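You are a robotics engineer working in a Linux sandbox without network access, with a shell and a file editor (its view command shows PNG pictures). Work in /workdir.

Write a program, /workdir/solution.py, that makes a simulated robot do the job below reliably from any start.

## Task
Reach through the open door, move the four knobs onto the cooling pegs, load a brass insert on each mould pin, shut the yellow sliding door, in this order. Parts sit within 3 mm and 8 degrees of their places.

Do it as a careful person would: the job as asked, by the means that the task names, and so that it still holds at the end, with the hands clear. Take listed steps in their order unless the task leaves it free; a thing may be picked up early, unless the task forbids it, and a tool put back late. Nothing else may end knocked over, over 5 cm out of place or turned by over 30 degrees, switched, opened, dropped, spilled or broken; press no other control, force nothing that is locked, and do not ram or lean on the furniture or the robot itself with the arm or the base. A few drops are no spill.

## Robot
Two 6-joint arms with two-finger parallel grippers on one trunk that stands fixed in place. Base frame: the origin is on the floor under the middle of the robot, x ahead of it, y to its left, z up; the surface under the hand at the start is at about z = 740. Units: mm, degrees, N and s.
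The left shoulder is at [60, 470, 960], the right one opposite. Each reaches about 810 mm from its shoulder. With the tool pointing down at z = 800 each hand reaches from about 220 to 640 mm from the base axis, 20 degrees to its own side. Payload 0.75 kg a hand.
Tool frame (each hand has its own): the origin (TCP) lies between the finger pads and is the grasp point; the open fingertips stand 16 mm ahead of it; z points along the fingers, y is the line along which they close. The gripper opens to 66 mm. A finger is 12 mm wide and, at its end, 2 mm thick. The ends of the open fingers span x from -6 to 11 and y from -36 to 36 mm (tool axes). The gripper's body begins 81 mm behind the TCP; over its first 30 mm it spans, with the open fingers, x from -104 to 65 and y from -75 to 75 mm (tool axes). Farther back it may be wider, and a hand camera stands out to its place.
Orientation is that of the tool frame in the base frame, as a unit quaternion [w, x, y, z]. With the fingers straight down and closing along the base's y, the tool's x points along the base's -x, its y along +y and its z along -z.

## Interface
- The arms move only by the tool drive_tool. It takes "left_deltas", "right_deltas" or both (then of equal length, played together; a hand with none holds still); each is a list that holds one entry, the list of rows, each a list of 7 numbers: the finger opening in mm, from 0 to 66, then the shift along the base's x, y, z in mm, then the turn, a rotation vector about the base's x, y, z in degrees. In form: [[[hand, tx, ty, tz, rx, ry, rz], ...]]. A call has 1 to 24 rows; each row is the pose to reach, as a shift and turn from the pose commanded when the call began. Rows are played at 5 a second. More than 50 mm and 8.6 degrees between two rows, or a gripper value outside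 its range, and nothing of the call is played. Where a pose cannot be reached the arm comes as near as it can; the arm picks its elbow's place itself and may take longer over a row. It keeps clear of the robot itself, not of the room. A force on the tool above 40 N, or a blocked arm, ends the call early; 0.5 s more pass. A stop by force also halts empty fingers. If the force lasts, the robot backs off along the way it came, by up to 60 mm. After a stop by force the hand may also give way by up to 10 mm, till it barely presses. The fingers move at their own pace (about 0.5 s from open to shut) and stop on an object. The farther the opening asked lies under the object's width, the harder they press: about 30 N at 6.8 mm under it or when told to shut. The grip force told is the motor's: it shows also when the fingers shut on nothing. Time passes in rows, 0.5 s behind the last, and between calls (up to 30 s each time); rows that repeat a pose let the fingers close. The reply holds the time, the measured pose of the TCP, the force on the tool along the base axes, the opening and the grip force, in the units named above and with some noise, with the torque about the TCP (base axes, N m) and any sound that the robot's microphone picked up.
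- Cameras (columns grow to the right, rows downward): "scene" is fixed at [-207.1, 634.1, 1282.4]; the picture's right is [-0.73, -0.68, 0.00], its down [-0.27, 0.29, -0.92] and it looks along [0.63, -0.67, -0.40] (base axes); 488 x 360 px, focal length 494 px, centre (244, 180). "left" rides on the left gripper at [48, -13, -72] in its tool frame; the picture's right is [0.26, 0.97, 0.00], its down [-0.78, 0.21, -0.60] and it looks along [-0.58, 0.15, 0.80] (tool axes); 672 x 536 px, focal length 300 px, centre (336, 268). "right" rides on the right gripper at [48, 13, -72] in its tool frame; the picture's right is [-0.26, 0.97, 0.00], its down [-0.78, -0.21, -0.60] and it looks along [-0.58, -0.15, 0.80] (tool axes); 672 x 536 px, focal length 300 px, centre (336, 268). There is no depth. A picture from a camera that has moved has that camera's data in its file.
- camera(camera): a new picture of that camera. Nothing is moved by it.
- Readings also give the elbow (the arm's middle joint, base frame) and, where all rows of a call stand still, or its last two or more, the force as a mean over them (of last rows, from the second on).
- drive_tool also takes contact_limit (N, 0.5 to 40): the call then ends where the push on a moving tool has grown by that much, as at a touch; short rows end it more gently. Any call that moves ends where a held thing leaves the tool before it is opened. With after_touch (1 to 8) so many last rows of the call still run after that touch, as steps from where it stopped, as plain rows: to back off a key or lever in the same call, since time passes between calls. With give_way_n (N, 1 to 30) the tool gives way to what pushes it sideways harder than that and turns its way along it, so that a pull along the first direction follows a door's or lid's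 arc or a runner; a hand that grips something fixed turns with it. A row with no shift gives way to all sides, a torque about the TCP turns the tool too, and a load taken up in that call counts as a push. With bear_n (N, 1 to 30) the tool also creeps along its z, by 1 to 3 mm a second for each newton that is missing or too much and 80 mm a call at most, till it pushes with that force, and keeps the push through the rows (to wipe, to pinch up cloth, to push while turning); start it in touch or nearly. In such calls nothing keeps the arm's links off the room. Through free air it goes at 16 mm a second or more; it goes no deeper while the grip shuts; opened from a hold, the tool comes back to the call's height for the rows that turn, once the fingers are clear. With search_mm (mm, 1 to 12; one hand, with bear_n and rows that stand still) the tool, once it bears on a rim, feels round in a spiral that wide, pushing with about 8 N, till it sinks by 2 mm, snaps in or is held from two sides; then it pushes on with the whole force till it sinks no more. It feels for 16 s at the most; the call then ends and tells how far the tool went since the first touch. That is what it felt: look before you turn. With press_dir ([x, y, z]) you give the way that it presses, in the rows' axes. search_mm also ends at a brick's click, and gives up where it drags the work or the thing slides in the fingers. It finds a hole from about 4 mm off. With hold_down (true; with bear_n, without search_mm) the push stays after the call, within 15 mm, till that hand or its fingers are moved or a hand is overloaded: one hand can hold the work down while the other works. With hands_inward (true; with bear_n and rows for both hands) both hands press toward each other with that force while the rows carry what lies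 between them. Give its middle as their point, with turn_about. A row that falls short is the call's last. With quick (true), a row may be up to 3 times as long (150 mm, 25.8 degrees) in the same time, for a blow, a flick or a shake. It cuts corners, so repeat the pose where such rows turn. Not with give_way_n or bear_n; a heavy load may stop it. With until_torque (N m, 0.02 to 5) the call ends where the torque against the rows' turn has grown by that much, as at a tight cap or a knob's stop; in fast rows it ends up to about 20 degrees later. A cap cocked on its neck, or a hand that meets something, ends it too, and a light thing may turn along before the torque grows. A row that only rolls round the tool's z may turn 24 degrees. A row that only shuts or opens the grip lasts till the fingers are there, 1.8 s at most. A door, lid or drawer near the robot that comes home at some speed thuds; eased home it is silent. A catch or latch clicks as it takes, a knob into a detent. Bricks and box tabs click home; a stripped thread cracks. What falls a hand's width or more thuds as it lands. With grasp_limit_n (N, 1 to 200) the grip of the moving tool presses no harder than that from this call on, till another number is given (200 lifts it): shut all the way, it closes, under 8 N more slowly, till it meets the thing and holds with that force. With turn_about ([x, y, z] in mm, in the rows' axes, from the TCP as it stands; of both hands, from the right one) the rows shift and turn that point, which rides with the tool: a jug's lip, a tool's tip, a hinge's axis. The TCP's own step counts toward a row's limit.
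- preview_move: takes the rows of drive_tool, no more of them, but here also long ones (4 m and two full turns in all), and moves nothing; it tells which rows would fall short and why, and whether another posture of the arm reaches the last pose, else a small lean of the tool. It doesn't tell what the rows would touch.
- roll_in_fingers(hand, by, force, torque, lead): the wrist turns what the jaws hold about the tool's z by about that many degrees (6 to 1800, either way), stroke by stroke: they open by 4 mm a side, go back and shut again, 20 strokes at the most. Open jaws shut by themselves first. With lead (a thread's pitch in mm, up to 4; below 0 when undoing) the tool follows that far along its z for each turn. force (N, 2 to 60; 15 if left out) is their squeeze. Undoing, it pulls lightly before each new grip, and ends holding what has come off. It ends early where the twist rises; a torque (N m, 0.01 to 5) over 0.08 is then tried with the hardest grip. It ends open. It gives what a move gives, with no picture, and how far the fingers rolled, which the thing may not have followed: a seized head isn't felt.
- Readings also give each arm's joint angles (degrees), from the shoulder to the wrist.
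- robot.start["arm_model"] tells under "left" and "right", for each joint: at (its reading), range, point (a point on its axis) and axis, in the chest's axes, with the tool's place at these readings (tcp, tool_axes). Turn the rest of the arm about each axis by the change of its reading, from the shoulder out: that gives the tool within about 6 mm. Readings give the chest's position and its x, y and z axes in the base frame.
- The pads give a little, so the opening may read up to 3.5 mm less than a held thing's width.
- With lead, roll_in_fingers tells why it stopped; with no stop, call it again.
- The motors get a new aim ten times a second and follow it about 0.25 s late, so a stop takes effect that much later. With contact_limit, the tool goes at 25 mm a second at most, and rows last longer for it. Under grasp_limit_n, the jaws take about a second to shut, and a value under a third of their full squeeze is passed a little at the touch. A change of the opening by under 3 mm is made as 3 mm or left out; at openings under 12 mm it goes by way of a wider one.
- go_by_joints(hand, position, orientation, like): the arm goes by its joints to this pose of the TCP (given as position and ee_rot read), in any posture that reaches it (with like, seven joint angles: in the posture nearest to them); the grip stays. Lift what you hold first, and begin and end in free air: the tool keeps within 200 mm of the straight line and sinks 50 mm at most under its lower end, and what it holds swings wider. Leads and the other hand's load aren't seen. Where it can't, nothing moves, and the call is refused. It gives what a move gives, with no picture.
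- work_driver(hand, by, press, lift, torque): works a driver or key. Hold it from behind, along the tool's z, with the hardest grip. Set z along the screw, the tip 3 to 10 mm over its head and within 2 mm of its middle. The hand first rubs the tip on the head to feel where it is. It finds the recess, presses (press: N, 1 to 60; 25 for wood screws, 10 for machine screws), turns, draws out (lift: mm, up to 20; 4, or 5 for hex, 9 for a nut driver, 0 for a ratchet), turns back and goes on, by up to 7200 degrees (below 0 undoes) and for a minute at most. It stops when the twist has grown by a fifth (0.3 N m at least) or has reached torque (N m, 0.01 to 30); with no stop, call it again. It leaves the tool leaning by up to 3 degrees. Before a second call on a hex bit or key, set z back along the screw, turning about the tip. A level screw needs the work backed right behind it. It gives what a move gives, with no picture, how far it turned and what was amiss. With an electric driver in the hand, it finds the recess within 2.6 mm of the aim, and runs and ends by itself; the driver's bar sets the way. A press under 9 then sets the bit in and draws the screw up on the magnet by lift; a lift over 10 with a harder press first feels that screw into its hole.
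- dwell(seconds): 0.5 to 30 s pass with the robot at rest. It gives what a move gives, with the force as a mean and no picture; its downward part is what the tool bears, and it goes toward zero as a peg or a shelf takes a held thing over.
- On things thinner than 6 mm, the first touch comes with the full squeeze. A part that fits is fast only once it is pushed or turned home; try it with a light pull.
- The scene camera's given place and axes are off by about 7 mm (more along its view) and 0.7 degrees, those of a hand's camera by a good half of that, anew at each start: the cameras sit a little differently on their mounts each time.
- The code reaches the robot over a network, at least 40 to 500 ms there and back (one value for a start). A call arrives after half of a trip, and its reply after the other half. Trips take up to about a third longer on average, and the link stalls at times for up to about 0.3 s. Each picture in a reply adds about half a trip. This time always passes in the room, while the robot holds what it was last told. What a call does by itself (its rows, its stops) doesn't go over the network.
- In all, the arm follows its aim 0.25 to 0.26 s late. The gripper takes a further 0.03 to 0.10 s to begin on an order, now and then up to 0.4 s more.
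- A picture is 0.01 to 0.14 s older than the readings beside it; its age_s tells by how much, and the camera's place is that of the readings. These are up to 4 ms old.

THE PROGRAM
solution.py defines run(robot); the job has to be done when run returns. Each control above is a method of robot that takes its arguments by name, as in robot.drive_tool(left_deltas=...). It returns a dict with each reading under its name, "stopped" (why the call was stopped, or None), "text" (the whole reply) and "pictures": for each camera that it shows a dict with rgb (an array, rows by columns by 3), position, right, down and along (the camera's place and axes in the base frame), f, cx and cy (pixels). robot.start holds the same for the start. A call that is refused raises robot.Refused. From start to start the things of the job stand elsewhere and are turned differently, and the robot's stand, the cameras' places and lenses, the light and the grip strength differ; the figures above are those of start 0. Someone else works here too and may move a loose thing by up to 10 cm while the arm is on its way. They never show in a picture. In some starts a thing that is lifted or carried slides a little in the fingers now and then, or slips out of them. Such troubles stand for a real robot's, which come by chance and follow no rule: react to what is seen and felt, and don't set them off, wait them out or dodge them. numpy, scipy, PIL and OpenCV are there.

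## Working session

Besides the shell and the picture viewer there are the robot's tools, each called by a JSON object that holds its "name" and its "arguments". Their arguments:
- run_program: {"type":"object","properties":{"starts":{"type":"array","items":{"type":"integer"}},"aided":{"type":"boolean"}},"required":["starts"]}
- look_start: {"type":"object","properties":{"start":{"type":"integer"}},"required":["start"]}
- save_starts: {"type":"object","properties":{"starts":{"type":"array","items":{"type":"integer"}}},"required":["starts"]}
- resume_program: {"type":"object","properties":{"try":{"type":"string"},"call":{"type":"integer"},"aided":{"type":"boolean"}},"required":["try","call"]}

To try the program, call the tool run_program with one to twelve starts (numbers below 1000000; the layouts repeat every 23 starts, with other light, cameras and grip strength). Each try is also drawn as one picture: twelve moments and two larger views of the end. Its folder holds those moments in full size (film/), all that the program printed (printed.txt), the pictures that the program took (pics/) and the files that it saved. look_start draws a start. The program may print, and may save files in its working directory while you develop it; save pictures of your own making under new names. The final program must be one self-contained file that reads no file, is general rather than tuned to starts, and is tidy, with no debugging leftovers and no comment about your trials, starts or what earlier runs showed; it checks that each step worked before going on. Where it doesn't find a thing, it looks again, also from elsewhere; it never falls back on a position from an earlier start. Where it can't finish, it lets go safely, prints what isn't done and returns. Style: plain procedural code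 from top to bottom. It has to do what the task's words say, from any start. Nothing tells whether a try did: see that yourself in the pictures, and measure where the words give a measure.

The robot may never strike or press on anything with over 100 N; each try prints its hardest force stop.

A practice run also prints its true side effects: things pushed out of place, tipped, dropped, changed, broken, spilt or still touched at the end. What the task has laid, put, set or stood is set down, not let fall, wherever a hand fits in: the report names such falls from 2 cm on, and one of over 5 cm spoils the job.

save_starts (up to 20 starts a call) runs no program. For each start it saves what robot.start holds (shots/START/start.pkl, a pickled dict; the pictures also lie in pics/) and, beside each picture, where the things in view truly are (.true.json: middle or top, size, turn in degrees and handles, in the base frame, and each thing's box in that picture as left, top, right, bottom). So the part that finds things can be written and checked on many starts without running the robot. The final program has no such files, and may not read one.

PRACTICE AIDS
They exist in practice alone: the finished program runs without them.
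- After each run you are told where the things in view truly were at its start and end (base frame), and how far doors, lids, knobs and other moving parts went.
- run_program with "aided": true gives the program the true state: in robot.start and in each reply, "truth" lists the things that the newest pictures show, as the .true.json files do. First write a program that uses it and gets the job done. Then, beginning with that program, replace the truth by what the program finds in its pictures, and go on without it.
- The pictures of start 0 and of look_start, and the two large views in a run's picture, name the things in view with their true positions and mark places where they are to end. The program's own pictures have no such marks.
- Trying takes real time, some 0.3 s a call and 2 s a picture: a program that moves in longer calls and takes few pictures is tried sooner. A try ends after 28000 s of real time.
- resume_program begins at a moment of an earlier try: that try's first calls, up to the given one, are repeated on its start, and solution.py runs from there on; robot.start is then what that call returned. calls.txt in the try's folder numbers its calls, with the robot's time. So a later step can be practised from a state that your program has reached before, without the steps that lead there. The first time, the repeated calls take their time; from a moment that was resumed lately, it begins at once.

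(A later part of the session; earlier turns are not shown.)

```bash
cd /workdir && cat src/p2.py
```

```text
# ---------------------------------------------------------------------------------------------
# Finding the knobs and inserts
# ---------------------------------------------------------------------------------------------
def grid(xs, ys):
    return np.stack(np.meshgrid(xs, ys), axis=-1).reshape(-1, 2)


def resting_height(kind, axis):
    """How far above the floor the middle of a part lies."""
    return max(r * np.hypot(axis[0], axis[1]) - h * axis[2] for r, h in kind.rings)


def postures(kind, odd=False):
    """The axes with which a part can rest: standing, lying, on its head and, if odd ones are asked
    for, on its chamfer or propped against something."""
    (foot, low), (top, high) = kind.rings[:2]
    turns = about(2, np.arange(0, 360, 15))
    on_side = turns @ unit(np.array([high - low, 0.0, top - foot]))
    axes = [UP, *on_side[:12]] if kind.reversible else [UP, *on_side, -UP]
    return axes + [axis for tilt in kind.odd_tilts if odd for axis in turns @ about(1, tilt) @ UP]


def likeness(view, kind):
    """For each pixel from 0 to 1, how much its surroundings have the colour of such a part."""
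    red, green, blue = np.log(view.rgb + 10).transpose(2, 0, 1)
    if kind is INSERT:
        alike = (green - blue > 0.33) & (green - blue < 1.4) & (red - green > 0.04)
    else:
        alike = (np.abs(red - blue) < 0.25) & (green > np.log(45))
    return cv2.blur(alike.astype(np.float32), (7, 7))


def coloured_like(view, kind, centres):
    """At which of these places the picture has the colour of such a part."""
    beside = np.outer([-0.55, 0, 0.55], kind.radius * view.camera.axes[:, 0])[:, None]
    return sample(view.likeness[kind.name], project(view.camera, centres + beside)).mean(0) > 0.15


def grain_of(view):
    """For each pixel, the way in which the brightness changes round it: the cosine and sine of
    twice its angle, times how clearly it does."""
    down, right = np.gradient(np.log(view.rgb @ BRIGHT + 10).astype(np.float32))
    right, down = np.array([right, down]) * np.minimum(1, 0.04 / (np.hypot(right, down) + 1e-6))
    sums = cv2.GaussianBlur(np.dstack([right ** 2 - down ** 2, 2 * right * down, right ** 2 + down ** 2]), (0, 0), 2)
    return sums[..., :2] / (sums[..., 2:] + 1e-4)


def part_outlines(camera, kind, centre, axis):
    """A part's outline and, where it shows, an insert's bore or the brass in a knob's underside,
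    each as colour, points and normals."""
    corners = np.concatenate([circle(centre + h * axis, axis, r) for r, h in kind.rings])
    outlines = [(kind.colour, *round_outline(camera, corners, 60))]
    facing = unit(camera.position - centre) @ axis
    if kind is INSERT and abs(facing) > 0.25:
        bore = circle(centre + np.sign(facing) * BORE_END * axis, axis, BORE_RADIUS)
        outlines.append((-REDDISH, *round_outline(camera, bore, 24)))
    if kind is KNOB and facing < -0.25:
        outlines.append((BRASS, *round_outline(camera, circle(centre - kind.half * axis, axis, INSERT.radius), 24)))
    return outlines


def well_placed(view, points):
    """Which points the camera sees from near enough and from well above."""
    sight = points - view.camera.position
    distance = np.linalg.norm(sight, axis=-1)
    return (distance < 480) & (sight @ view.camera.axes[:, 2] > 35) & (-sight[..., 2] > 0.4 * distance)


def resting_on(world, kind, spots, axis):
    """The middles of parts that rest on these spots with this axis."""
    return np.column_stack([spots[:, :2], floor_under(world, spots) + resting_height(kind, axis)])


def grain_scores(view, centres, axis, rings):
    """How well the picture's grain runs along the flutes of a knob at each of these places, taken
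    on the near side of these rings."""
    side = unit(np.cross(axis, centres - view.camera.position))
    turn = np.linspace(-0.9, 0.9, 5)[:, None, None]
    radial = np.sin(turn) * side + np.cos(turn) * np.cross(axis, side)
    points = centres + np.array([h * axis + r * radial for r, h in rings])
    pixels = project(view.camera, points)
    x, y = np.moveaxis(unit(project(view.camera, points + axis - 0.13 * radial) - pixels), -1, 0)
    grain = sample(view.grain, pixels)
    return np.mean((grain[..., 0] * (y * y - x * x) - grain[..., 1] * 2 * x * y) * in_picture(view, points), (0, 1))


def rough_scores(view, kind, centres, axis):
    """How well the picture shows a part with this axis at each of these places."""
    camera = view.camera
    scores = np.full(len(centres), -1.0)
    near = coloured_like(view, kind, centres) | ~in_picture(view, centres)
    if near.any():
        sight = centres[near] - camera.position
        first = unit(np.cross(sight, camera.axes[:, 0]))
        turn = np.linspace(0, 2 * np.pi, 20, endpoint=False)[:, None, None]
        outward = np.cos(turn) * first + np.sin(turn) * unit(np.cross(sight, first))
        radial = unit(outward - (outward @ axis)[..., None] * axis)
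        rims = np.array([h * axis + r * radial for r, h in kind.rings])
        farthest = np.argmax(np.sum(rims * outward, axis=-1), axis=0)
        points = centres[near] + np.take_along_axis(rims, farthest[None, ..., None], 0)[0]
        normals = unit(project(camera, points + outward) - project(camera, points))
        match, shown = outline_match(view, points, normals, kind.colour, 2.5)
        scores[near] = np.sum(match * shown, axis=0) / np.maximum(shown.sum(0), 14)
        if kind is KNOB:
            brass = project(camera, centres[near] + circle(-kind.half * axis, axis, 6.2, 6)[:, None])
            scores[near] += (grain_scores(view, centres[near], axis, FLUTED[::2])
                             + sample(view.likeness[INSERT.name], brass).mean(0) * (unit(sight) @ axis > 0.25))
    return scores


def fluting(view, centre, axis):
    """Up to 1, how well the brightness round the wall of a knob repeats from flute to flute while
    the end that shows is free of them."""
    radial = circle(np.zeros(3), axis, 1.0, 8 * FLUTES)
    wall = centre + np.array([h * axis + r * radial for r, h in FLUTED])
    facing = np.sum((radial + 0.13 * axis) * unit(view.camera.position - wall[2]), axis=1)
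    shade = np.log(sample(view.rgb, project(view.camera, wall)) @ BRIGHT + 10).mean(0)
    ripple = np.clip(shade - np.mean([np.roll(shade, k) for k in range(-4, 4)], axis=0), -0.15, 0.15)
    ripple *= np.clip(facing / 0.3, 0, 1) * in_picture(view, wall).all(0)
    end = np.clip(2.5 * unit(view.camera.position - centre) @ axis, -1, 1)
    stray = grain_scores(view, centre[None], axis, [(r, np.sign(end) * KNOB.half) for r in (10, 13)])[0]
    return ripple @ np.roll(ripple, 8) / (ripple @ ripple + 0.01) - abs(end) * max(stray, 0)


def fit_part(view, obstacles, kind, centre, axis, spread, reaches):
    """Fit a part to a view, from a guess with the covariance of its shift and turn. The score
    tells how well it fits and shown how much of it is in sight, both from 0 to 1."""
    camera = view.camera
    per_mm = view.f / np.linalg.norm(centre - camera.position)
    estimate, cov = np.zeros(6), spread
    for reach in reaches:
        turn = rotation(estimate[3:])
        outlines = part_outlines(camera, kind, centre + estimate[:3], turn @ axis)
        points, normals = (np.concatenate([o[k] for o in outlines]) for k in (1, 2))
        reach = max(2.0, reach * per_mm)
        edges, found = (np.concatenate(column) for column in zip(
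            *(find_edges(view, project(camera, p), n, colour, reach) for colour, p, n in outlines)))
        shown = in_picture(view, points) & in_sight(view.camera.position, obstacles, points)
        offsets = (points - centre - estimate[:3]) @ turn
        bore = found & shown & (np.arange(len(points)) >= 60)

        def misses(x):
            # A bore's edge may show anywhere on its chamfer, so its size is left free within that.
            pixels = project(camera, centre + x[:3] + offsets @ rotation(x[3:]).T)
            off = np.sum((pixels - edges) * normals, axis=1)
            if bore.sum() > 16:
                off[bore] -= np.clip(off[bore].mean(), -0.7 * per_mm, 0.3 * per_mm)
            return off[found & shown] / 2.0

        estimate, cov = fit_step(misses, estimate, np.zeros(6), spread, reach / 4)
    match = np.concatenate([outline_match(view, p, n, colour, 2.0)[0] for colour, p, n in outlines])
    close = np.zeros(len(points))
    close[found & shown] = np.exp(-(2.0 * misses(estimate) / (0.7 + 0.4 * per_mm)) ** 2)
    merit = np.where(match > 0, match * (0.3 + 0.7 * close), match) * shown
    centre, axis = centre + estimate[:3], rotation(estimate[3:]) @ axis
    inside = centre + 0.55 * (points[:60] - centre)[shown[:60]]
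    alike = sample(view.likeness[kind.name], project(camera, inside)).sum() / max(len(inside), 1)
    score = merit[:60].sum() / max(shown[:60].sum(), 30)
    score += merit[60:].sum() / 48 + (fluting(view, centre, axis) if kind is KNOB else 0.0)
    return SimpleNamespace(kind=kind, centre=centre, axis=axis, cov=cov, shown=shown[:60].mean(),
                           score=score * min(1.0, alike / 0.4), distance=view.f / per_mm, doubt=0,
                           debug=(project(camera, points), edges, found & shown, normals))


def resting_spread(axis):
    """The covariance of a guess at a part that rests on a level surface or leans on something."""
    if 0.25 < abs(axis[2]) < 0.98:
        return np.diag(np.square([3.0, 3.0, 1.5, 7.0, 7.0, 7.0]))
    return np.diag(np.square([3.0, 3.0, 0.3, 0.5, 0.5, 0.5 if abs(axis[2]) > 0.9 else 12.0]))


def best_fit(world, view, obstacles, kind, near, axes):
    """The place where a point appears, and the posture among these, that fit the view best."""
    steps = np.linspace(-1, 1, 9) * (3 + kind.radius / 3)
    sight, floor = near - view.camera.position, floor_under(world, near)
    guesses = []
    for axis in axes:
        farther = np.clip(floor + resting_height(kind, axis) - near[2], -10, 10) / sight[2]
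        centres = resting_on(world, kind, (near + farther * sight)[:2] + grid(steps, steps), axis)
        scores = rough_scores(view, kind, centres, axis)
        guesses.append((scores.max() + (abs(axis[2]) > 0.98) * 9, centres[np.argmax(scores)], axis))
    guesses = sorted(guesses, key=lambda guess: -guess[0])[:3 + len(axes) // 20]
    fits = [fit_part(view, obstacles, kind, centre, axis, resting_spread(axis), (2.5, 1.5, 1.0))
            for _, centre, axis in guesses]
    for fit in fits:
        # A part that leans toward the camera looks much like one that stands, the more if it is half hidden.
        fit.score -= (0.25 < fit.axis[2] < 0.98) * (1.2 - fit.shown)
    return max(fits, key=lambda fit: fit.score * min(1.0, fit.shown + 0.25) + 0.1 * fit.axis[2])


def convincing(fit):
    """Whether a fit is good enough to believe in; the more of it is hidden, the better it has to be."""
    return fit.shown > 0.45 and fit.score > fit.kind.sure + 1.5 * max(0.8 - fit.shown, 0)


def parts_of(world, kind):
    return [part for part in world.parts if part.kind is kind]


def forget(world, part):
    """A part is no longer where it was; it has to be searched for, beginning there."""
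    world.parts = [other for other in world.parts if other is not part]
    world.lost_at, world.searched = part.centre, False


def in_the_way(world, view, without=(), keep_free=False):
    """The obstacles that may hide something from a view, with what its own hand holds."""
    held = view.arm.held
    extra = [part_cone(held, 1.5)] if held and not among(held, without) else []
    return solids(world, without, extra, keep_free)


def check_part(world, view, part):
    """Measure a known part anew if the view shows it well; doubt it if it isn't there."""
    distance = np.linalg.norm(part.centre - view.camera.position)
    points = part_outlines(view.camera, part.kind, part.centre, part.axis)[0][1]
    if not well_placed(view, part.centre) or in_picture(view, points).mean() < 0.5:
        return
    obstacles = in_the_way(world, view, (part, "pins"))
    shown = np.mean(in_picture(view, points) & in_sight(view.camera.position, obstacles, points))
    if shown < (0.5 if distance < 150 else 0.7):
        return
    fit = best_fit(world, view, obstacles, part.kind, part.centre, [part.axis])
    if fit.score < part.kind.sure or not standing(part):
        other = best_fit(world, view, obstacles, part.kind, part.centre,
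                         postures(part.kind, part.kind.name in world.lost))
        fit = other if convincing(other) and other.score > fit.score else fit
    LOG.append(("check", view, part.centre, fit))
    if fit.score > part.kind.likely:
        moved = np.linalg.norm(fit.centre - part.centre) > 5 and fit.score > part.kind.sure
        if moved or distance < max(150, 1.2 * part.distance):
            vars(part).update(vars(fit), view=view)
        part.doubt = 0
    elif shown > 0.75:
        part.doubt += 1


def find_parts(world, view, kind, spots, axes):
    """Add the parts of a kind that the view shows on these spots and that aren't known yet."""
    spots = placed(world.state, "machine", np.pad(spots, ((0, 0), (0, 1))))[:, :2]
    centres = np.column_stack([spots, floor_under(world, spots) + kind.half])
    hopeful = well_placed(view, centres) & in_picture(view, centres) & coloured_like(view, kind, centres)
    obstacles, centres = in_the_way(world, view, ("pins",)), centres[hopeful]
    centres = centres[distance_to(obstacles, centres + UP * kind.radius) > 0.6 * kind.radius]
    centres = np.array([resting_on(world, kind, centres, axis) for axis in axes])
    scores = np.array([rough_scores(view, kind, row, axis) for row, axis in zip(centres, axes)])
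    best = (scores > 0.4) & (scores == scores.max(0))
    centres, scores = centres[best], scores[best]
    scores *= in_sight(view.camera.position, obstacles, centres + UP * kind.half)
    for _ in range(14):
        if not scores.any():
            break
        guess = centres[np.argmax(scores)]
        fit = best_fit(world, view, in_the_way(world, view, ("pins",)), kind, guess, axes)
        LOG.append(("find", view, guess, fit))
        rivals = [part for part in world.parts
                  if np.linalg.norm(fit.centre - part.centre) < 0.85 * (kind.radius + part.kind.radius)]
        if convincing(fit) and all(part.kind.radius < kind.radius for part in rivals):
            fit.view = view
            world.parts.append(fit)
            for part in rivals:
                forget(world, part)
        scores[np.linalg.norm(centres - guess, axis=1) < kind.radius * (1.7 if fit.score > kind.sure else 0.8)] = 0


def measure_held(world, view):
    """Measure how the held part sits between the fingers; it may have slid, most likely down."""
    arm, part = view.arm, view.arm.held
    position, axes = view.camera.tool
    centre, axis = position + axes @ arm.grip[0], axes @ arm.grip[1]
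    whole = SimpleNamespace(**{**vars(view), "free": np.ones_like(view.free)})
    obstacles = in_the_way(world, view, (part, "pins"))
    frame = np.column_stack([unit(np.cross(axes[:, 1], UP)), axes[:, 1], UP])

    def unlikeliness(centres, tilted):
        return (np.linalg.norm((centres - centre) @ frame / [30, 10, 150], axis=-1)
                + np.abs((centres - centre) @ unit(centre - view.camera.position)) / 60
                + angle_between(tilted, axis) / 150)

    def fit_from(centre, axis, spread):
        spread = block_diag(frame, frame) * spread
        return fit_part(whole, obstacles, part.kind, centre, axis, spread @ spread.T, (1.5, 1.0, 0.7))

    centres = centre + grid(np.arange(-9, 9.1, 1.0), np.arange(-18, 9.1, 0.75)) @ frame[:, ::2].T
    guesses = []
    for tilted in rotation(np.outer(range(-45, 46, 9), axes[:, 1])) @ axis:
        scores = rough_scores(whole, part.kind, centres, tilted) - unlikeliness(centres, tilted)
        guesses.append((scores.max(), centres[np.argmax(scores)], tilted))
    fits = [fit_from(centre, axis, (0.6, 0.7, 1.0, 1.0, 2.0, 1.0))]
    fits += [fit_from(*guess[1:], (1.0, 0.7, 2.0, 1.0, 4.0, 1.0))
             for guess in sorted(guesses, key=lambda guess: -guess[0])[:3]]
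    fit = max(fits, key=lambda fit: fit.score - unlikeliness(fit.centre, fit.axis))
    LOG.append(("held", view, centre, fit))
    vars(part).update(vars(fit), view=view)
    arm.grip = (fit.centre - position) @ axes, fit.axis @ axes


def locate(world, view):
    """Fit the equipment to a view, allowing for greater errors of the arm if need be. True if it
    fits; a view that doesn't changes nothing."""
    state, cov = world.state, world.cov
    for doubt in (0.0, 1.0):
        joints = np.arange(view.arm.index, view.arm.index + 6)
        world.cov[joints, joints] += doubt * np.square([0.3, 0.4, 0.4, 1.0, 1.0, 1.0])
        view.support = measure_place(world, view)
        fitting, shown = np.sum(list(view.support.values()), axis=0)
        if fitting >= 0.45 * shown:
            return True
        world.state, world.cov = state, cov
    return False


def study(world, view):
    """Take from a view all that it tells about the equipment and the parts."""
    origin, axes = frame_pose(world.state, "machine")
    if not locate(world, view):
        raise Setback("the picture does not match the machine")
    for part in world.parts:
        part.centre = placed(world.state, "machine", (part.centre - origin) @ axes)
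    view.likeness, view.grain = {kind.name: likeness(view, kind) for kind in (KNOB, INSERT)}, grain_of(view)
    if view.arm.held:
        measure_held(world, view)
    for part in sorted(world.parts, key=lambda p: np.linalg.norm(p.centre - view.camera.position)):
        if not among(part, [arm.held for arm in world.arms]):
            check_part(world, view, part)
    for part in world.parts:
        if part.doubt >= 2:
            forget(world, part)
    if len(parts_of(world, KNOB)) < 4:
        spots = np.vstack([grid(range(-60, 61, 3), range(-81, 82, 3)), np.array(PINS["cooling"])[:, :2]])
        find_parts(world, view, KNOB, spots, [UP])
    if len(parts_of(world, KNOB)) < 4 and KNOB.name in world.lost:
        find_parts(world, view, KNOB, grid(range(-276, 200, 5), range(-500, 600, 5)), postures(KNOB, True))
    find_parts(world, view, INSERT, grid(range(-276, 200, 3), range(-500, 600, 3)),
               postures(INSERT, len(parts_of(world, INSERT)) < 4 and INSERT.name in world.lost))
```

```bash
cd /workdir && cat src/p3.py src/p4.py
```

```text
# ---------------------------------------------------------------------------------------------
# Room for the arm, and paths
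# ---------------------------------------------------------------------------------------------
def hand_spheres(arm, gap):
    """Centres (tool frame) and radii of spheres that cover the hand and what it holds."""
    spheres = [(x, side * (gap / 2 + y), z, 0.04 * (16.5 - z))
               for z, back, front, inner, outer in FINGER_SECTIONS for side in (-1, 1)
               for x in (back, (back + front) / 2, front) for y in (inner, outer)]
    spheres += [*BODY_SPHERES, (55, 15 * arm.side, -80, 19)]
    if arm.held:
        centre, axis = arm.grip
        spheres += [(*point, 0) for r, h in arm.held.kind.rings
                    for point in circle(centre + h * axis, axis, r, 10)]
    spheres = np.array(spheres, float)
    return spheres[:, :3], spheres[:, 3]


def arm_cones(world, arm):
    elbow, wrist, position, _ = chain(arm, true_joints(world, arm))
    return [((a + b) / 2, unit(b - a), np.linalg.norm(b - a) / 2 + 25, radius, radius)
            for a, b, radius in ((arm.shoulder, elbow, 50), (elbow, wrist, 50), (wrist, position, 110))]


def other_arm(world, arm):
    return world.arms[arm is world.arms[0]]


def clearance(arm, obstacles, joints, gap):
    """The least distance of the arm from the obstacles at each of these sets of joint angles."""
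    centres, radii = hand_spheres(arm, gap)
    radii = np.append(radii, [38] * 4 + [48])
    room = []
    for batch in np.split(joints, range(40, len(joints), 40)):
        elbow, wrist, position, axes = chain(arm, batch)
        points = np.concatenate([position[:, None] + centres @ axes.transpose(0, 2, 1),
                                 np.linspace(wrist, elbow, 6, axis=1)[:, 1:]], axis=1)
        room.append((distance_to(obstacles, points) - radii).min(1))
    return np.concatenate(room)


def reachable(joints):
    return np.all((joints > JOINT_LOW) & (joints < JOINT_HIGH), axis=-1)


def posture_cost(joints):
    """Low for postures far from a straight elbow, a straight wrist and a twisted hand."""
    return ((np.maximum(90 - joints[..., 2], 0) / 32) ** 2 + np.maximum(35 - joints[..., 4], 0) / 10
            + np.maximum(joints[..., 4] - 100, 0) / 15 + np.log1p((joints[..., 3] / 70) ** 2)
            + np.log1p((joints[..., 5] / 80) ** 2))


def way(start, end):
    """About how far the parts of the hand travel between two sets of joint angles."""
    return np.linalg.norm((end - start) * [9, 9, 7, 3, 4, 2], axis=-1)


def hand_marks(arm, joints):
    """Where the TCP and the hand's farthest corner are."""
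    positions, attitudes = forward(arm, joints)
    return np.stack([positions, positions + attitudes @ [-100.0, 0.0, -110.0]], axis=-2)


def waypoints(world, arm, ends):
    """Joint angles drawn by chance round the ends of a move and between them, mostly farther back
    and higher. Some keep the hand's attitude and some the wrist's joints."""
    draw = world.random
    between = ends[0] + np.clip(draw.uniform(-0.6, 1.6, (400, 1)), 0, 1) * (ends[1] - ends[0])
    positions, attitudes = forward(arm, between)
    size = draw.uniform(0.2, 1, (400, 1)) * np.linspace(0.8, 1.6, 400)[:, None]
    nodes = inverse(arm, positions + size * draw.uniform((-170, -120, -20), (30, 120, 170), (400, 3)),
                    rotation(size * draw.normal(0, 10, (400, 3))) @ attitudes)
    nodes[::2, 3:] = between[::2, 3:] + size[::2] * draw.normal(0, 15, (200, 3))
    return nodes[reachable(nodes)]


def in_steps(start, end, step):
    return np.linspace(start, end, 2 + int(way(start, end) / step))[1:]


def free_steps(clear, start, end):
    """The steps from start straight toward end as far as they are clear, and whether all are."""
    steps = in_steps(start, end, 10.0)
    for first in range(0, len(steps), 12):
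        good = clear(steps[first:first + 12])
        if not good.all():
            return steps[:first + np.argmin(good)], False
    return steps, True


def grow_route(clear, ends, nodes):
    """Grow routes from both ends toward the nodes and toward each other. Returns the first whole
    route, or None."""
    trees = [[ends[:1]], [ends[1:]]]
    for turn, aim in enumerate(nodes):
        grown = {}
        for side in (turn % 2, 1 - turn % 2):
            tips = np.array([route[-1] for route in trees[side]])
            route = trees[side][np.argmin(way(tips, aim))]
            steps, whole = free_steps(clear, route[-1], aim)
            if whole and grown:
                grown[side] = route
                return np.vstack([grown[0], grown[1][::-1]])
            if len(steps) < 3:
                break
            aim = steps[-1 if whole else -2]
            grown[side] = np.vstack([route, aim])
            trees[side].append(grown[side])
    return None


def straightened(clear, route):
    """The route with its corners cut, seen from its last point."""
    stops = np.vstack([route[:1], *(in_steps(a, b, 70.0) for a, b in zip(route, route[1:]))])
    kept = [len(stops) - 1]
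    while kept[-1]:
        kept.append(next(k for k in range(kept[-1])
                         if k == kept[-1] - 1 or free_steps(clear, stops[kept[-1]], stops[k])[1]))
    return stops[kept]


def find_path(world, arm, goal):
    """Joint angles to pass through so that the arm keeps clear of everything."""
    obstacles = solids(world, extra=arm_cones(world, other_arm(world, arm)))
    gap = max(arm.gap, arm.opening)
    ends = np.array([true_joints(world, arm), goal])
    room_at_ends, marks_at_ends = clearance(arm, obstacles, ends, gap), hand_marks(arm, ends)

    def clear(joints):
        gone = np.linalg.norm(hand_marks(arm, joints)[:, None] - marks_at_ends, axis=-1).max(-1)
        needed = np.min(room_at_ends - 1.5 + gone * margin / 180, axis=1)
        return clearance(arm, obstacles, joints, gap) >= np.minimum(needed, margin)

    for margin in (22.0, 15.0, 9.0):
        if free_steps(clear, *ends)[1]:
            return ends[1:]
        nodes = waypoints(world, arm, ends)
        route = grow_route(clear, ends, nodes[clear(nodes)])
        if route is not None:
            LOG.append(("wide", margin))
            return straightened(clear, straightened(clear, route))[1:]
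    raise Setback(f"the {arm.name} arm finds no free path")


# ---------------------------------------------------------------------------------------------
# Moving. A joint only follows once its command leads it by its play, so the commands do.
# ---------------------------------------------------------------------------------------------
def play(world, arm, commands, **options):
    """Send commanded joint angles as rows. Returns why the arm was stopped, or None."""
    start, start_axes = forward(arm, arm.command)
    positions, attitudes = forward(arm, np.asarray(commands))
    rows = np.column_stack([np.full(len(positions), arm.opening), positions - start,
                            rotation_vector(attitudes @ start_axes.T)])
    before = arm.q
    reply = world.robot.drive_tool(**{arm.name + "_deltas": [rows.tolist()]}, **options)
    for each in world.arms:
        take_reading(each, reply)
    arm.command = arm.q.copy() if reply["stopped"] else np.array(commands[-1])
    world.clicked |= "click" in reply["text"]
    world.leaning = "leant on" in reply["text"]
    loosen_arm(world, arm, way(before, arm.q))
    carry_along(world, arm)
    TRACE(world, arm, before, reply)
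    return reply["stopped"]


def carry_along(world, arm):
    if arm.held:
        position, axes = tool_pose(world, arm)
        arm.held.centre, arm.held.axis = position + axes @ arm.grip[0], axes @ arm.grip[1]


def joint_play(arm):
    """Half of each joint's dead band; the shoulder's grows with the load."""
    reach = np.linalg.norm((forward(arm, arm.q)[0] - arm.shoulder)[:2])
    return PLAY + [0, 0.0009 * reach, 0, 0, 0, 0]


def short_steps(arm, commands):
    """The commands after the first, with more put between those too far apart for a row."""
    positions, attitudes = forward(arm, commands)
    shifts = np.linalg.norm(np.diff(positions, axis=0), axis=1)
    turns = np.linalg.norm(rotation_vector(attitudes[1:] @ attitudes[:-1].transpose(0, 2, 1)), axis=1)
    return np.concatenate([np.linspace(start, end, 2 + int(max(shift / 45, turn / 7.5)))[1:]
                           for start, end, shift, turn in zip(commands, commands[1:], shifts, turns)])


def follow(world, arm, changes):
    """Take the joints through these changes, one a row."""
    start, half_play, was_leaning = arm.q, joint_play(arm), world.leaning
    lead, last, commands = arm.command - start, np.zeros(6), []
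    for change in changes:
        turning = np.abs(change - last) > 0.025
        ahead = np.sign(change - last)
        lead = np.where(turning, ahead * np.maximum(half_play, ahead * lead), lead)
        last = np.where(turning, change, last)
        commands.append(start + change + lead)
    commands = short_steps(arm, np.array([arm.command, *commands, commands[-1]]))
    for batch in np.array_split(commands, 1 + (len(commands) - 1) // 22):
        stopped = play(world, arm, batch)
        if arm.held and arm.gap < arm.held.kind.gaps[0]:
            raise Setback(f"the {arm.held.kind.name} slipped out of the fingers")
        if stopped:
            raise Setback(f"the {arm.name} arm was stopped: {stopped}")
        if world.leaning and not was_leaning:
            raise Setback(f"the {arm.name} arm touches something")
    moved = arm.q - start
    free = (np.abs(moved) > 0.12) & (np.sign(lead) * (last - moved) < 0.6 * np.abs(last) + 0.1)
    arm.command = np.where(free, arm.q + np.sign(lead) * half_play, arm.command)


def go(world, arm, goal, pace=28.0):
    """Move straight in the joints to these true angles, by about pace mm a row."""
    change = goal - true_joints(world, arm)
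    steps = np.array([0.5] + [1.0] * int(way(0, change) / pace) + [0.5])
    follow(world, arm, np.outer(np.cumsum(steps) / steps.sum(), change))


def nudge(world, arm, shift):
    """Shift the TCP a little, with the wrist's joints left as they are."""
    joints = true_joints(world, arm)
    positions = forward(arm, joints + np.vstack([np.zeros(6), 0.01 * np.eye(6)[:3]]))[0]
    joints[:3] += 0.85 * np.linalg.solve((positions[1:] - positions[0]).T / 0.01, shift)
    go(world, arm, joints, pace=4.0)


def glide(world, arm, position, axes, pace=7.0):
    """Move the TCP straight to a pose nearby, by about pace mm a row."""
    start, start_axes = tool_pose(world, arm)
    turn = rotation_vector(axes @ start_axes.T)
    count = 2 + int((np.linalg.norm(position - start) + 3 * np.linalg.norm(turn)) / pace)
    share = np.linspace(0, 1, count + 1)[1:, None]
    joints = inverse(arm, start + share * (position - start), rotation(share * turn) @ start_axes)
    if not np.all((joints > JOINT_LOW - 7) & (joints < JOINT_HIGH + 7)):
        raise Setback(f"the {arm.name} arm does not reach")
    follow(world, arm, joints - true_joints(world, arm))


def lift(world, arm, rise):
    position, axes = tool_pose(world, arm)
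    glide(world, arm, position + rise * UP, axes)


def strain(arm):
    """How far the command leads the TCP beyond what the joints' play explains."""
    lead, half_play = arm.command - arm.q, joint_play(arm)
    return forward(arm, arm.q + lead - np.clip(lead, -half_play, half_play))[0] - forward(arm, arm.q)[0]


def relax(world, arm):
    """Take back whatever the command leads the joints by, so that the hand no longer presses."""
    play(world, arm, np.linspace(arm.command, arm.q, 5)[1:])


def set_fingers(world, arm, opening):
    arm.opening = opening
    play(world, arm, [arm.command] * 3)


def travel(world, arm, position, axes, opening):
    """Go to a pose on a free path, with the other arm out of the way. The fingers close to this
    opening on the way, or open to it there."""
    idle = other_arm(world, arm)
    if not idle.parked:
        park(world, idle)
    arm.parked, arm.opening = False, min(arm.opening, opening)
    take_path(world, arm, inverse(arm, position, axes))
    if arm.opening < opening:
        set_fingers(world, arm, opening)


def take_path(world, arm, goal):
    for joints in find_path(world, arm, goal):
        go(world, arm, joints)


def park(world, arm):
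    position = arm.shoulder + [150, 60 * arm.side, 20]
    take_path(world, arm, inverse(arm, position, hand_attitude(20 * arm.side, 0)))
    arm.parked = True


def take_view(world, arm):
    view = new_view(arm, world.robot.camera(camera=arm.name)["pictures"][arm.name])
    arm.q = view.q
    carry_along(world, arm)
    return view


def look(world, arm):
    view = take_view(world, arm)
    try:
        study(world, view)
    finally:
        SEEN(world, view)
    return view


# ---------------------------------------------------------------------------------------------
# Choosing what to do next. A job is its cost, the arm, the part, the attitude of the grip, the
# part's end that is to be the top, and the target (frame and foot) where it is to stand.
# ---------------------------------------------------------------------------------------------
NO_JOB = (np.inf,)


def cheapest(options):
    return min(options, key=lambda option: option[0], default=NO_JOB)


def room_cost(room):
    return (np.maximum(7 - room, 0) / 1.5) ** 2


def way_out(attitudes, slant):
    """How the hand moves for each mm that it rises from a grip: with a slant, it also draws back."""
    return UP - slant * attitudes[..., 2] * [1, 1, 0]


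def pose_costs(world, arm, obstacles, positions, attitudes, gap, rises=RISES, slant=0.0):
    """What it costs to come down to each of these poses: infinite where the arm doesn't reach or
    has no room. After setbacks the costs vary by chance, so that other ways are tried."""
    joints = np.array([inverse(arm, positions + rise * way_out(attitudes, slant), attitudes) for rise in rises])
    good = reachable(joints).all(0) & (np.ptp(joints, axis=0).max(-1) < 45)
    room = np.full(good.shape, np.inf)
    for level in joints:
        if good.any():
            room[good] = np.minimum(room[good], clearance(arm, obstacles, level[good], gap))
            good &= room > max(1.0 - 0.5 * world.setbacks, -2.0)
    costs = posture_cost(joints[0]) + room_cost(room)
    costs += 0.7 * min(world.setbacks, 4) * world.random.random(costs.shape)
    return np.where(good, costs, np.inf)


def plain_fingers(kind):
    """How the fingers go round a part: the extra cost of that, their opening, the point between
    them and the extra height at which they take it, and the way in."""
    return SimpleNamespace(cost=0.0, opening=kind.opening, pad=GRIP_POINT, rise=0.0, slack=2.0,
                           rises=RISES, slant=0.0)


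def finger_sets(world, part):
    """The ways for the fingers to go round a part. In a tight place they open less and take it
    near its top with their very tips; unless it is on a pin, they come and go at a slant."""
    on_pin = distance_to(solids(world, [part]), part.centre) < 5
    return [plain_fingers(part.kind),
            *(SimpleNamespace(cost=6.0 + rise, opening=2 * part.kind.radius + 7, pad=TIP_POINT, rise=rise,
                              slack=1.0, rises=(1.5, *RISES[1:]), slant=0.0 if on_pin else SLANT)
              for rise in (3.5, 7.0) if standing(part))]


def attitude_costs(world, arm, obstacles, point, fingers, yaws=YAWS):
    """What it costs to bring the fingers down on a point, for each yaw and lean."""
    attitudes = hand_attitude(yaws[:, None], LEANS)
    costs = pose_costs(world, arm, obstacles, point + fingers.rise * UP - attitudes @ fingers.pad,
                       attitudes, fingers.opening, fingers.rises, fingers.slant)
    return costs + fingers.cost + ((LEANS - 12) / 25) ** 2


def stand_costs(world, arm, kind, foot, without=()):
    """The least cost, for each lean, of holding a part that stands at this foot."""
    point = foot + UP * (kind.half + kind.grip_at)
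    return attitude_costs(world, arm, solids(world, without), point, plain_fingers(kind)).min(0)


def at_lean(costs, lean):
    return costs[LEANS == lean].min(initial=np.inf)


def raising_costs(world, kind, foot):
    """For each yaw, the cost of standing up a part that lies at this foot with its top that way."""
    quarter, half = np.sum(LEANS < LEANS[0] + 90), len(YAWS) // 2
    costs = []
    for arm in world.arms:
        table = attitude_costs(world, arm, solids(world), foot + UP * kind.radius, plain_fingers(kind))
        costs += [(table[:, :-quarter] + table.min(0)[quarter:]).min(1),
                  np.roll((table[:, quarter:] + table.min(0)[:-quarter]).min(1), half)]
    costs = np.min(costs, axis=0)
    return np.minimum(costs, np.roll(costs, half)) if kind.reversible else costs


def standing(part):
    return part.axis[2] > 0.9


def lying(part):
    return abs(part.axis[2]) < 0.9


def heading_of(axis):
    return np.degrees(np.arctan2(axis[..., 1], axis[..., 0]))


def grip_point(part, top):
    """Where the fingers take a part of which this end is to be the top."""
    return part.centre + part.kind.grip_at * top + 1.5 * lying(part) * UP


def grips(world, arm, part):
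    """The ways to take a part: cost, attitude, the end that is to be the top, and the lean with
    which the hand holds it upright. A lying part can also be taken by its ends, to be shifted."""
    if lying(part):
        tilt = 5 * round(angle_between(part.axis, UP) / 5)
        yaws, extra = heading_of(part.axis) + SKEWS, (SKEWS[:, None] / 8) ** 2
        choices = [(end * part.axis, yaws + 90 - 90 * side, end * side * tilt)
                   for end in ((1, -1) if part.kind.reversible else (1,)) for side in (1, -1)]
        choices += [(part.axis, yaws + 90 * side, np.inf) for side in (1, -1)]
    elif standing(part):
        choices, extra = [(part.axis, YAWS, 0)], 0.0
    else:
        choices, extra = [(part.axis, YAWS, np.inf)], 20.0 * (np.abs(LEANS) < 40)
    ring = circle(np.zeros(3), UP, part.kind.radius + 5)
    off_ledges = -unit(ring[floor_under(world, part.centre + ring) > part.centre[2] - 4].sum(0))
    obstacles, ways = solids(world, [part]), []
    for top, yaws, turn in choices:
        costs = np.full((len(yaws), len(LEANS)), np.inf)
        for fingers in finger_sets(world, part):
            if fingers.cost < costs.min():
                point = grip_point(part, top) + fingers.slack * off_ledges
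                costs = np.minimum(costs, attitude_costs(world, arm, obstacles, point, fingers, yaws))
        ways += [(column.min(), hand_attitude(yaws[column.argmin()], lean), top, lean + turn)
                 for lean, column in zip(LEANS, (costs + extra).T) if np.isfinite(column.min())]
    return ways


def seated_on(world, part):
    """The index of the pin that a part sits on as it should, or None."""
    offsets = part.centre - UP * part.kind.half - pin_places(world, part.kind.goal)
    index = int(np.argmin(np.linalg.norm(offsets, axis=1)))
    return index if standing(part) and np.linalg.norm(offsets[index]) < 5.5 else None


def door_aside(world):
    return bool(door_gap(world) < DOOR_TRAVEL / 2)


def behind_door(world, part):
    """Whether a part lies beside the machine where the open door bars the way to it."""
    x, y, _ = in_machine(world, part.centre)
    return x > BOXES["sill"][1][0] - 4 and y > BOXES["bed"][2][1]


def loose_parts(world, kind):
    """The parts that are off their pins and are to be moved while the door stands as it does."""
    return [part for part in parts_of(world, kind)
            if seated_on(world, part) is None and behind_door(world, part) == door_aside(world)]


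def parts_near(world, kind, foot, gap):
    """The parts that leave less than this gap to one of a kind that stands at this foot."""
    return [part for part in world.parts if not among(part, [arm.held for arm in world.arms])
            and np.linalg.norm((part.centre - foot)[:2]) < part.kind.radius + kind.radius + gap]


def open_pins(world, kind):
    """The pins, each as frame and foot, that are free for a part of this kind."""
    return [(kind.goal, foot) for foot in PINS[kind.goal] if not (kind is INSERT and door_aside(world))
            and not parts_near(world, kind, placed(world.state, kind.goal, foot), 5)]


def free_spots(world, kind):
    """Places on the table, each as frame and foot, where a part can be set down for a while."""
    return [("machine", foot) for foot in SPOTS
            if not parts_near(world, kind, placed(world.state, "machine", foot), 24)]


def direct_job(world, kind):
    """The next part that one arm can take straight to a pin, when all are shared out best."""
    parts, pins = loose_parts(world, kind), open_pins(world, kind)
    jobs = [[NO_JOB] * len(pins) for _ in parts]
    for arm in world.arms:
        stands = [stand_costs(world, arm, kind, placed(world.state, *pin)) for pin in pins]
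        for row, part in zip(jobs, parts):
            for (cost, attitude, top, lean), k in product(grips(world, arm, part), range(len(pins))):
                total = cost + at_lean(stands[k], lean) + 0.15 * arm.parked
                row[k] = cheapest([row[k], (total, arm, part, attitude, top, pins[k])])
    costs = np.array([[min(job[0], 40) for job in row] for row in jobs]).reshape(len(parts), len(pins))
    return cheapest(jobs[i][k] for i, k in zip(*linear_sum_assignment(costs)))


def staging_job(world, part):
    """The best way to set a part down on a free spot: upright and within reach of an arm that can
    take it on to a pin or, failing that, in whatever way it can rest."""
    kind = part.kind
    ways = [(arm, *grip) for arm in world.arms for grip in grips(world, arm, part)]
    jobs = [(cost + ROUGH, arm, part, attitude, top, None) for arm, cost, attitude, top, _ in ways]
    pins = open_pins(world, kind) or [(kind.goal, foot) for foot in PINS[kind.goal]]
    gone = [*world.parts, *DOOR_BOXES * door_aside(world)]
    onward = {arm.name: np.min([stand_costs(world, arm, kind, placed(world.state, *pin), gone)
                                for pin in pins], axis=0) for arm in world.arms}
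    for spot in free_spots(world, kind) if ways else ():
        stands = {arm.name: stand_costs(world, arm, kind, placed(world.state, *spot)) for arm in world.arms}
        later = min(np.min(stands[name] + onward[name]) for name in HANDS)
        jobs += [(cost + at_lean(stands[arm.name], lean) + later, arm, part, attitude, top, spot)
                 for arm, cost, attitude, top, lean in ways]
    return cheapest(jobs)


def next_job(world, kind):
    """The next move toward having all parts of a kind on their pins."""
    job = cheapest(staging_job(world, part) for foot in pin_places(world, kind.goal)
                   for part in parts_near(world, kind, foot, 8) if part.kind is not kind)
    if job[0] == np.inf:
        job = direct_job(world, kind)
        if job[0] > DEAR * (1 + world.detours):
            awkward = [job[2]] if job[0] < np.inf else loose_parts(world, kind)
            job = cheapest([job, *(staging_job(world, part) for part in awkward)])
    return job
```

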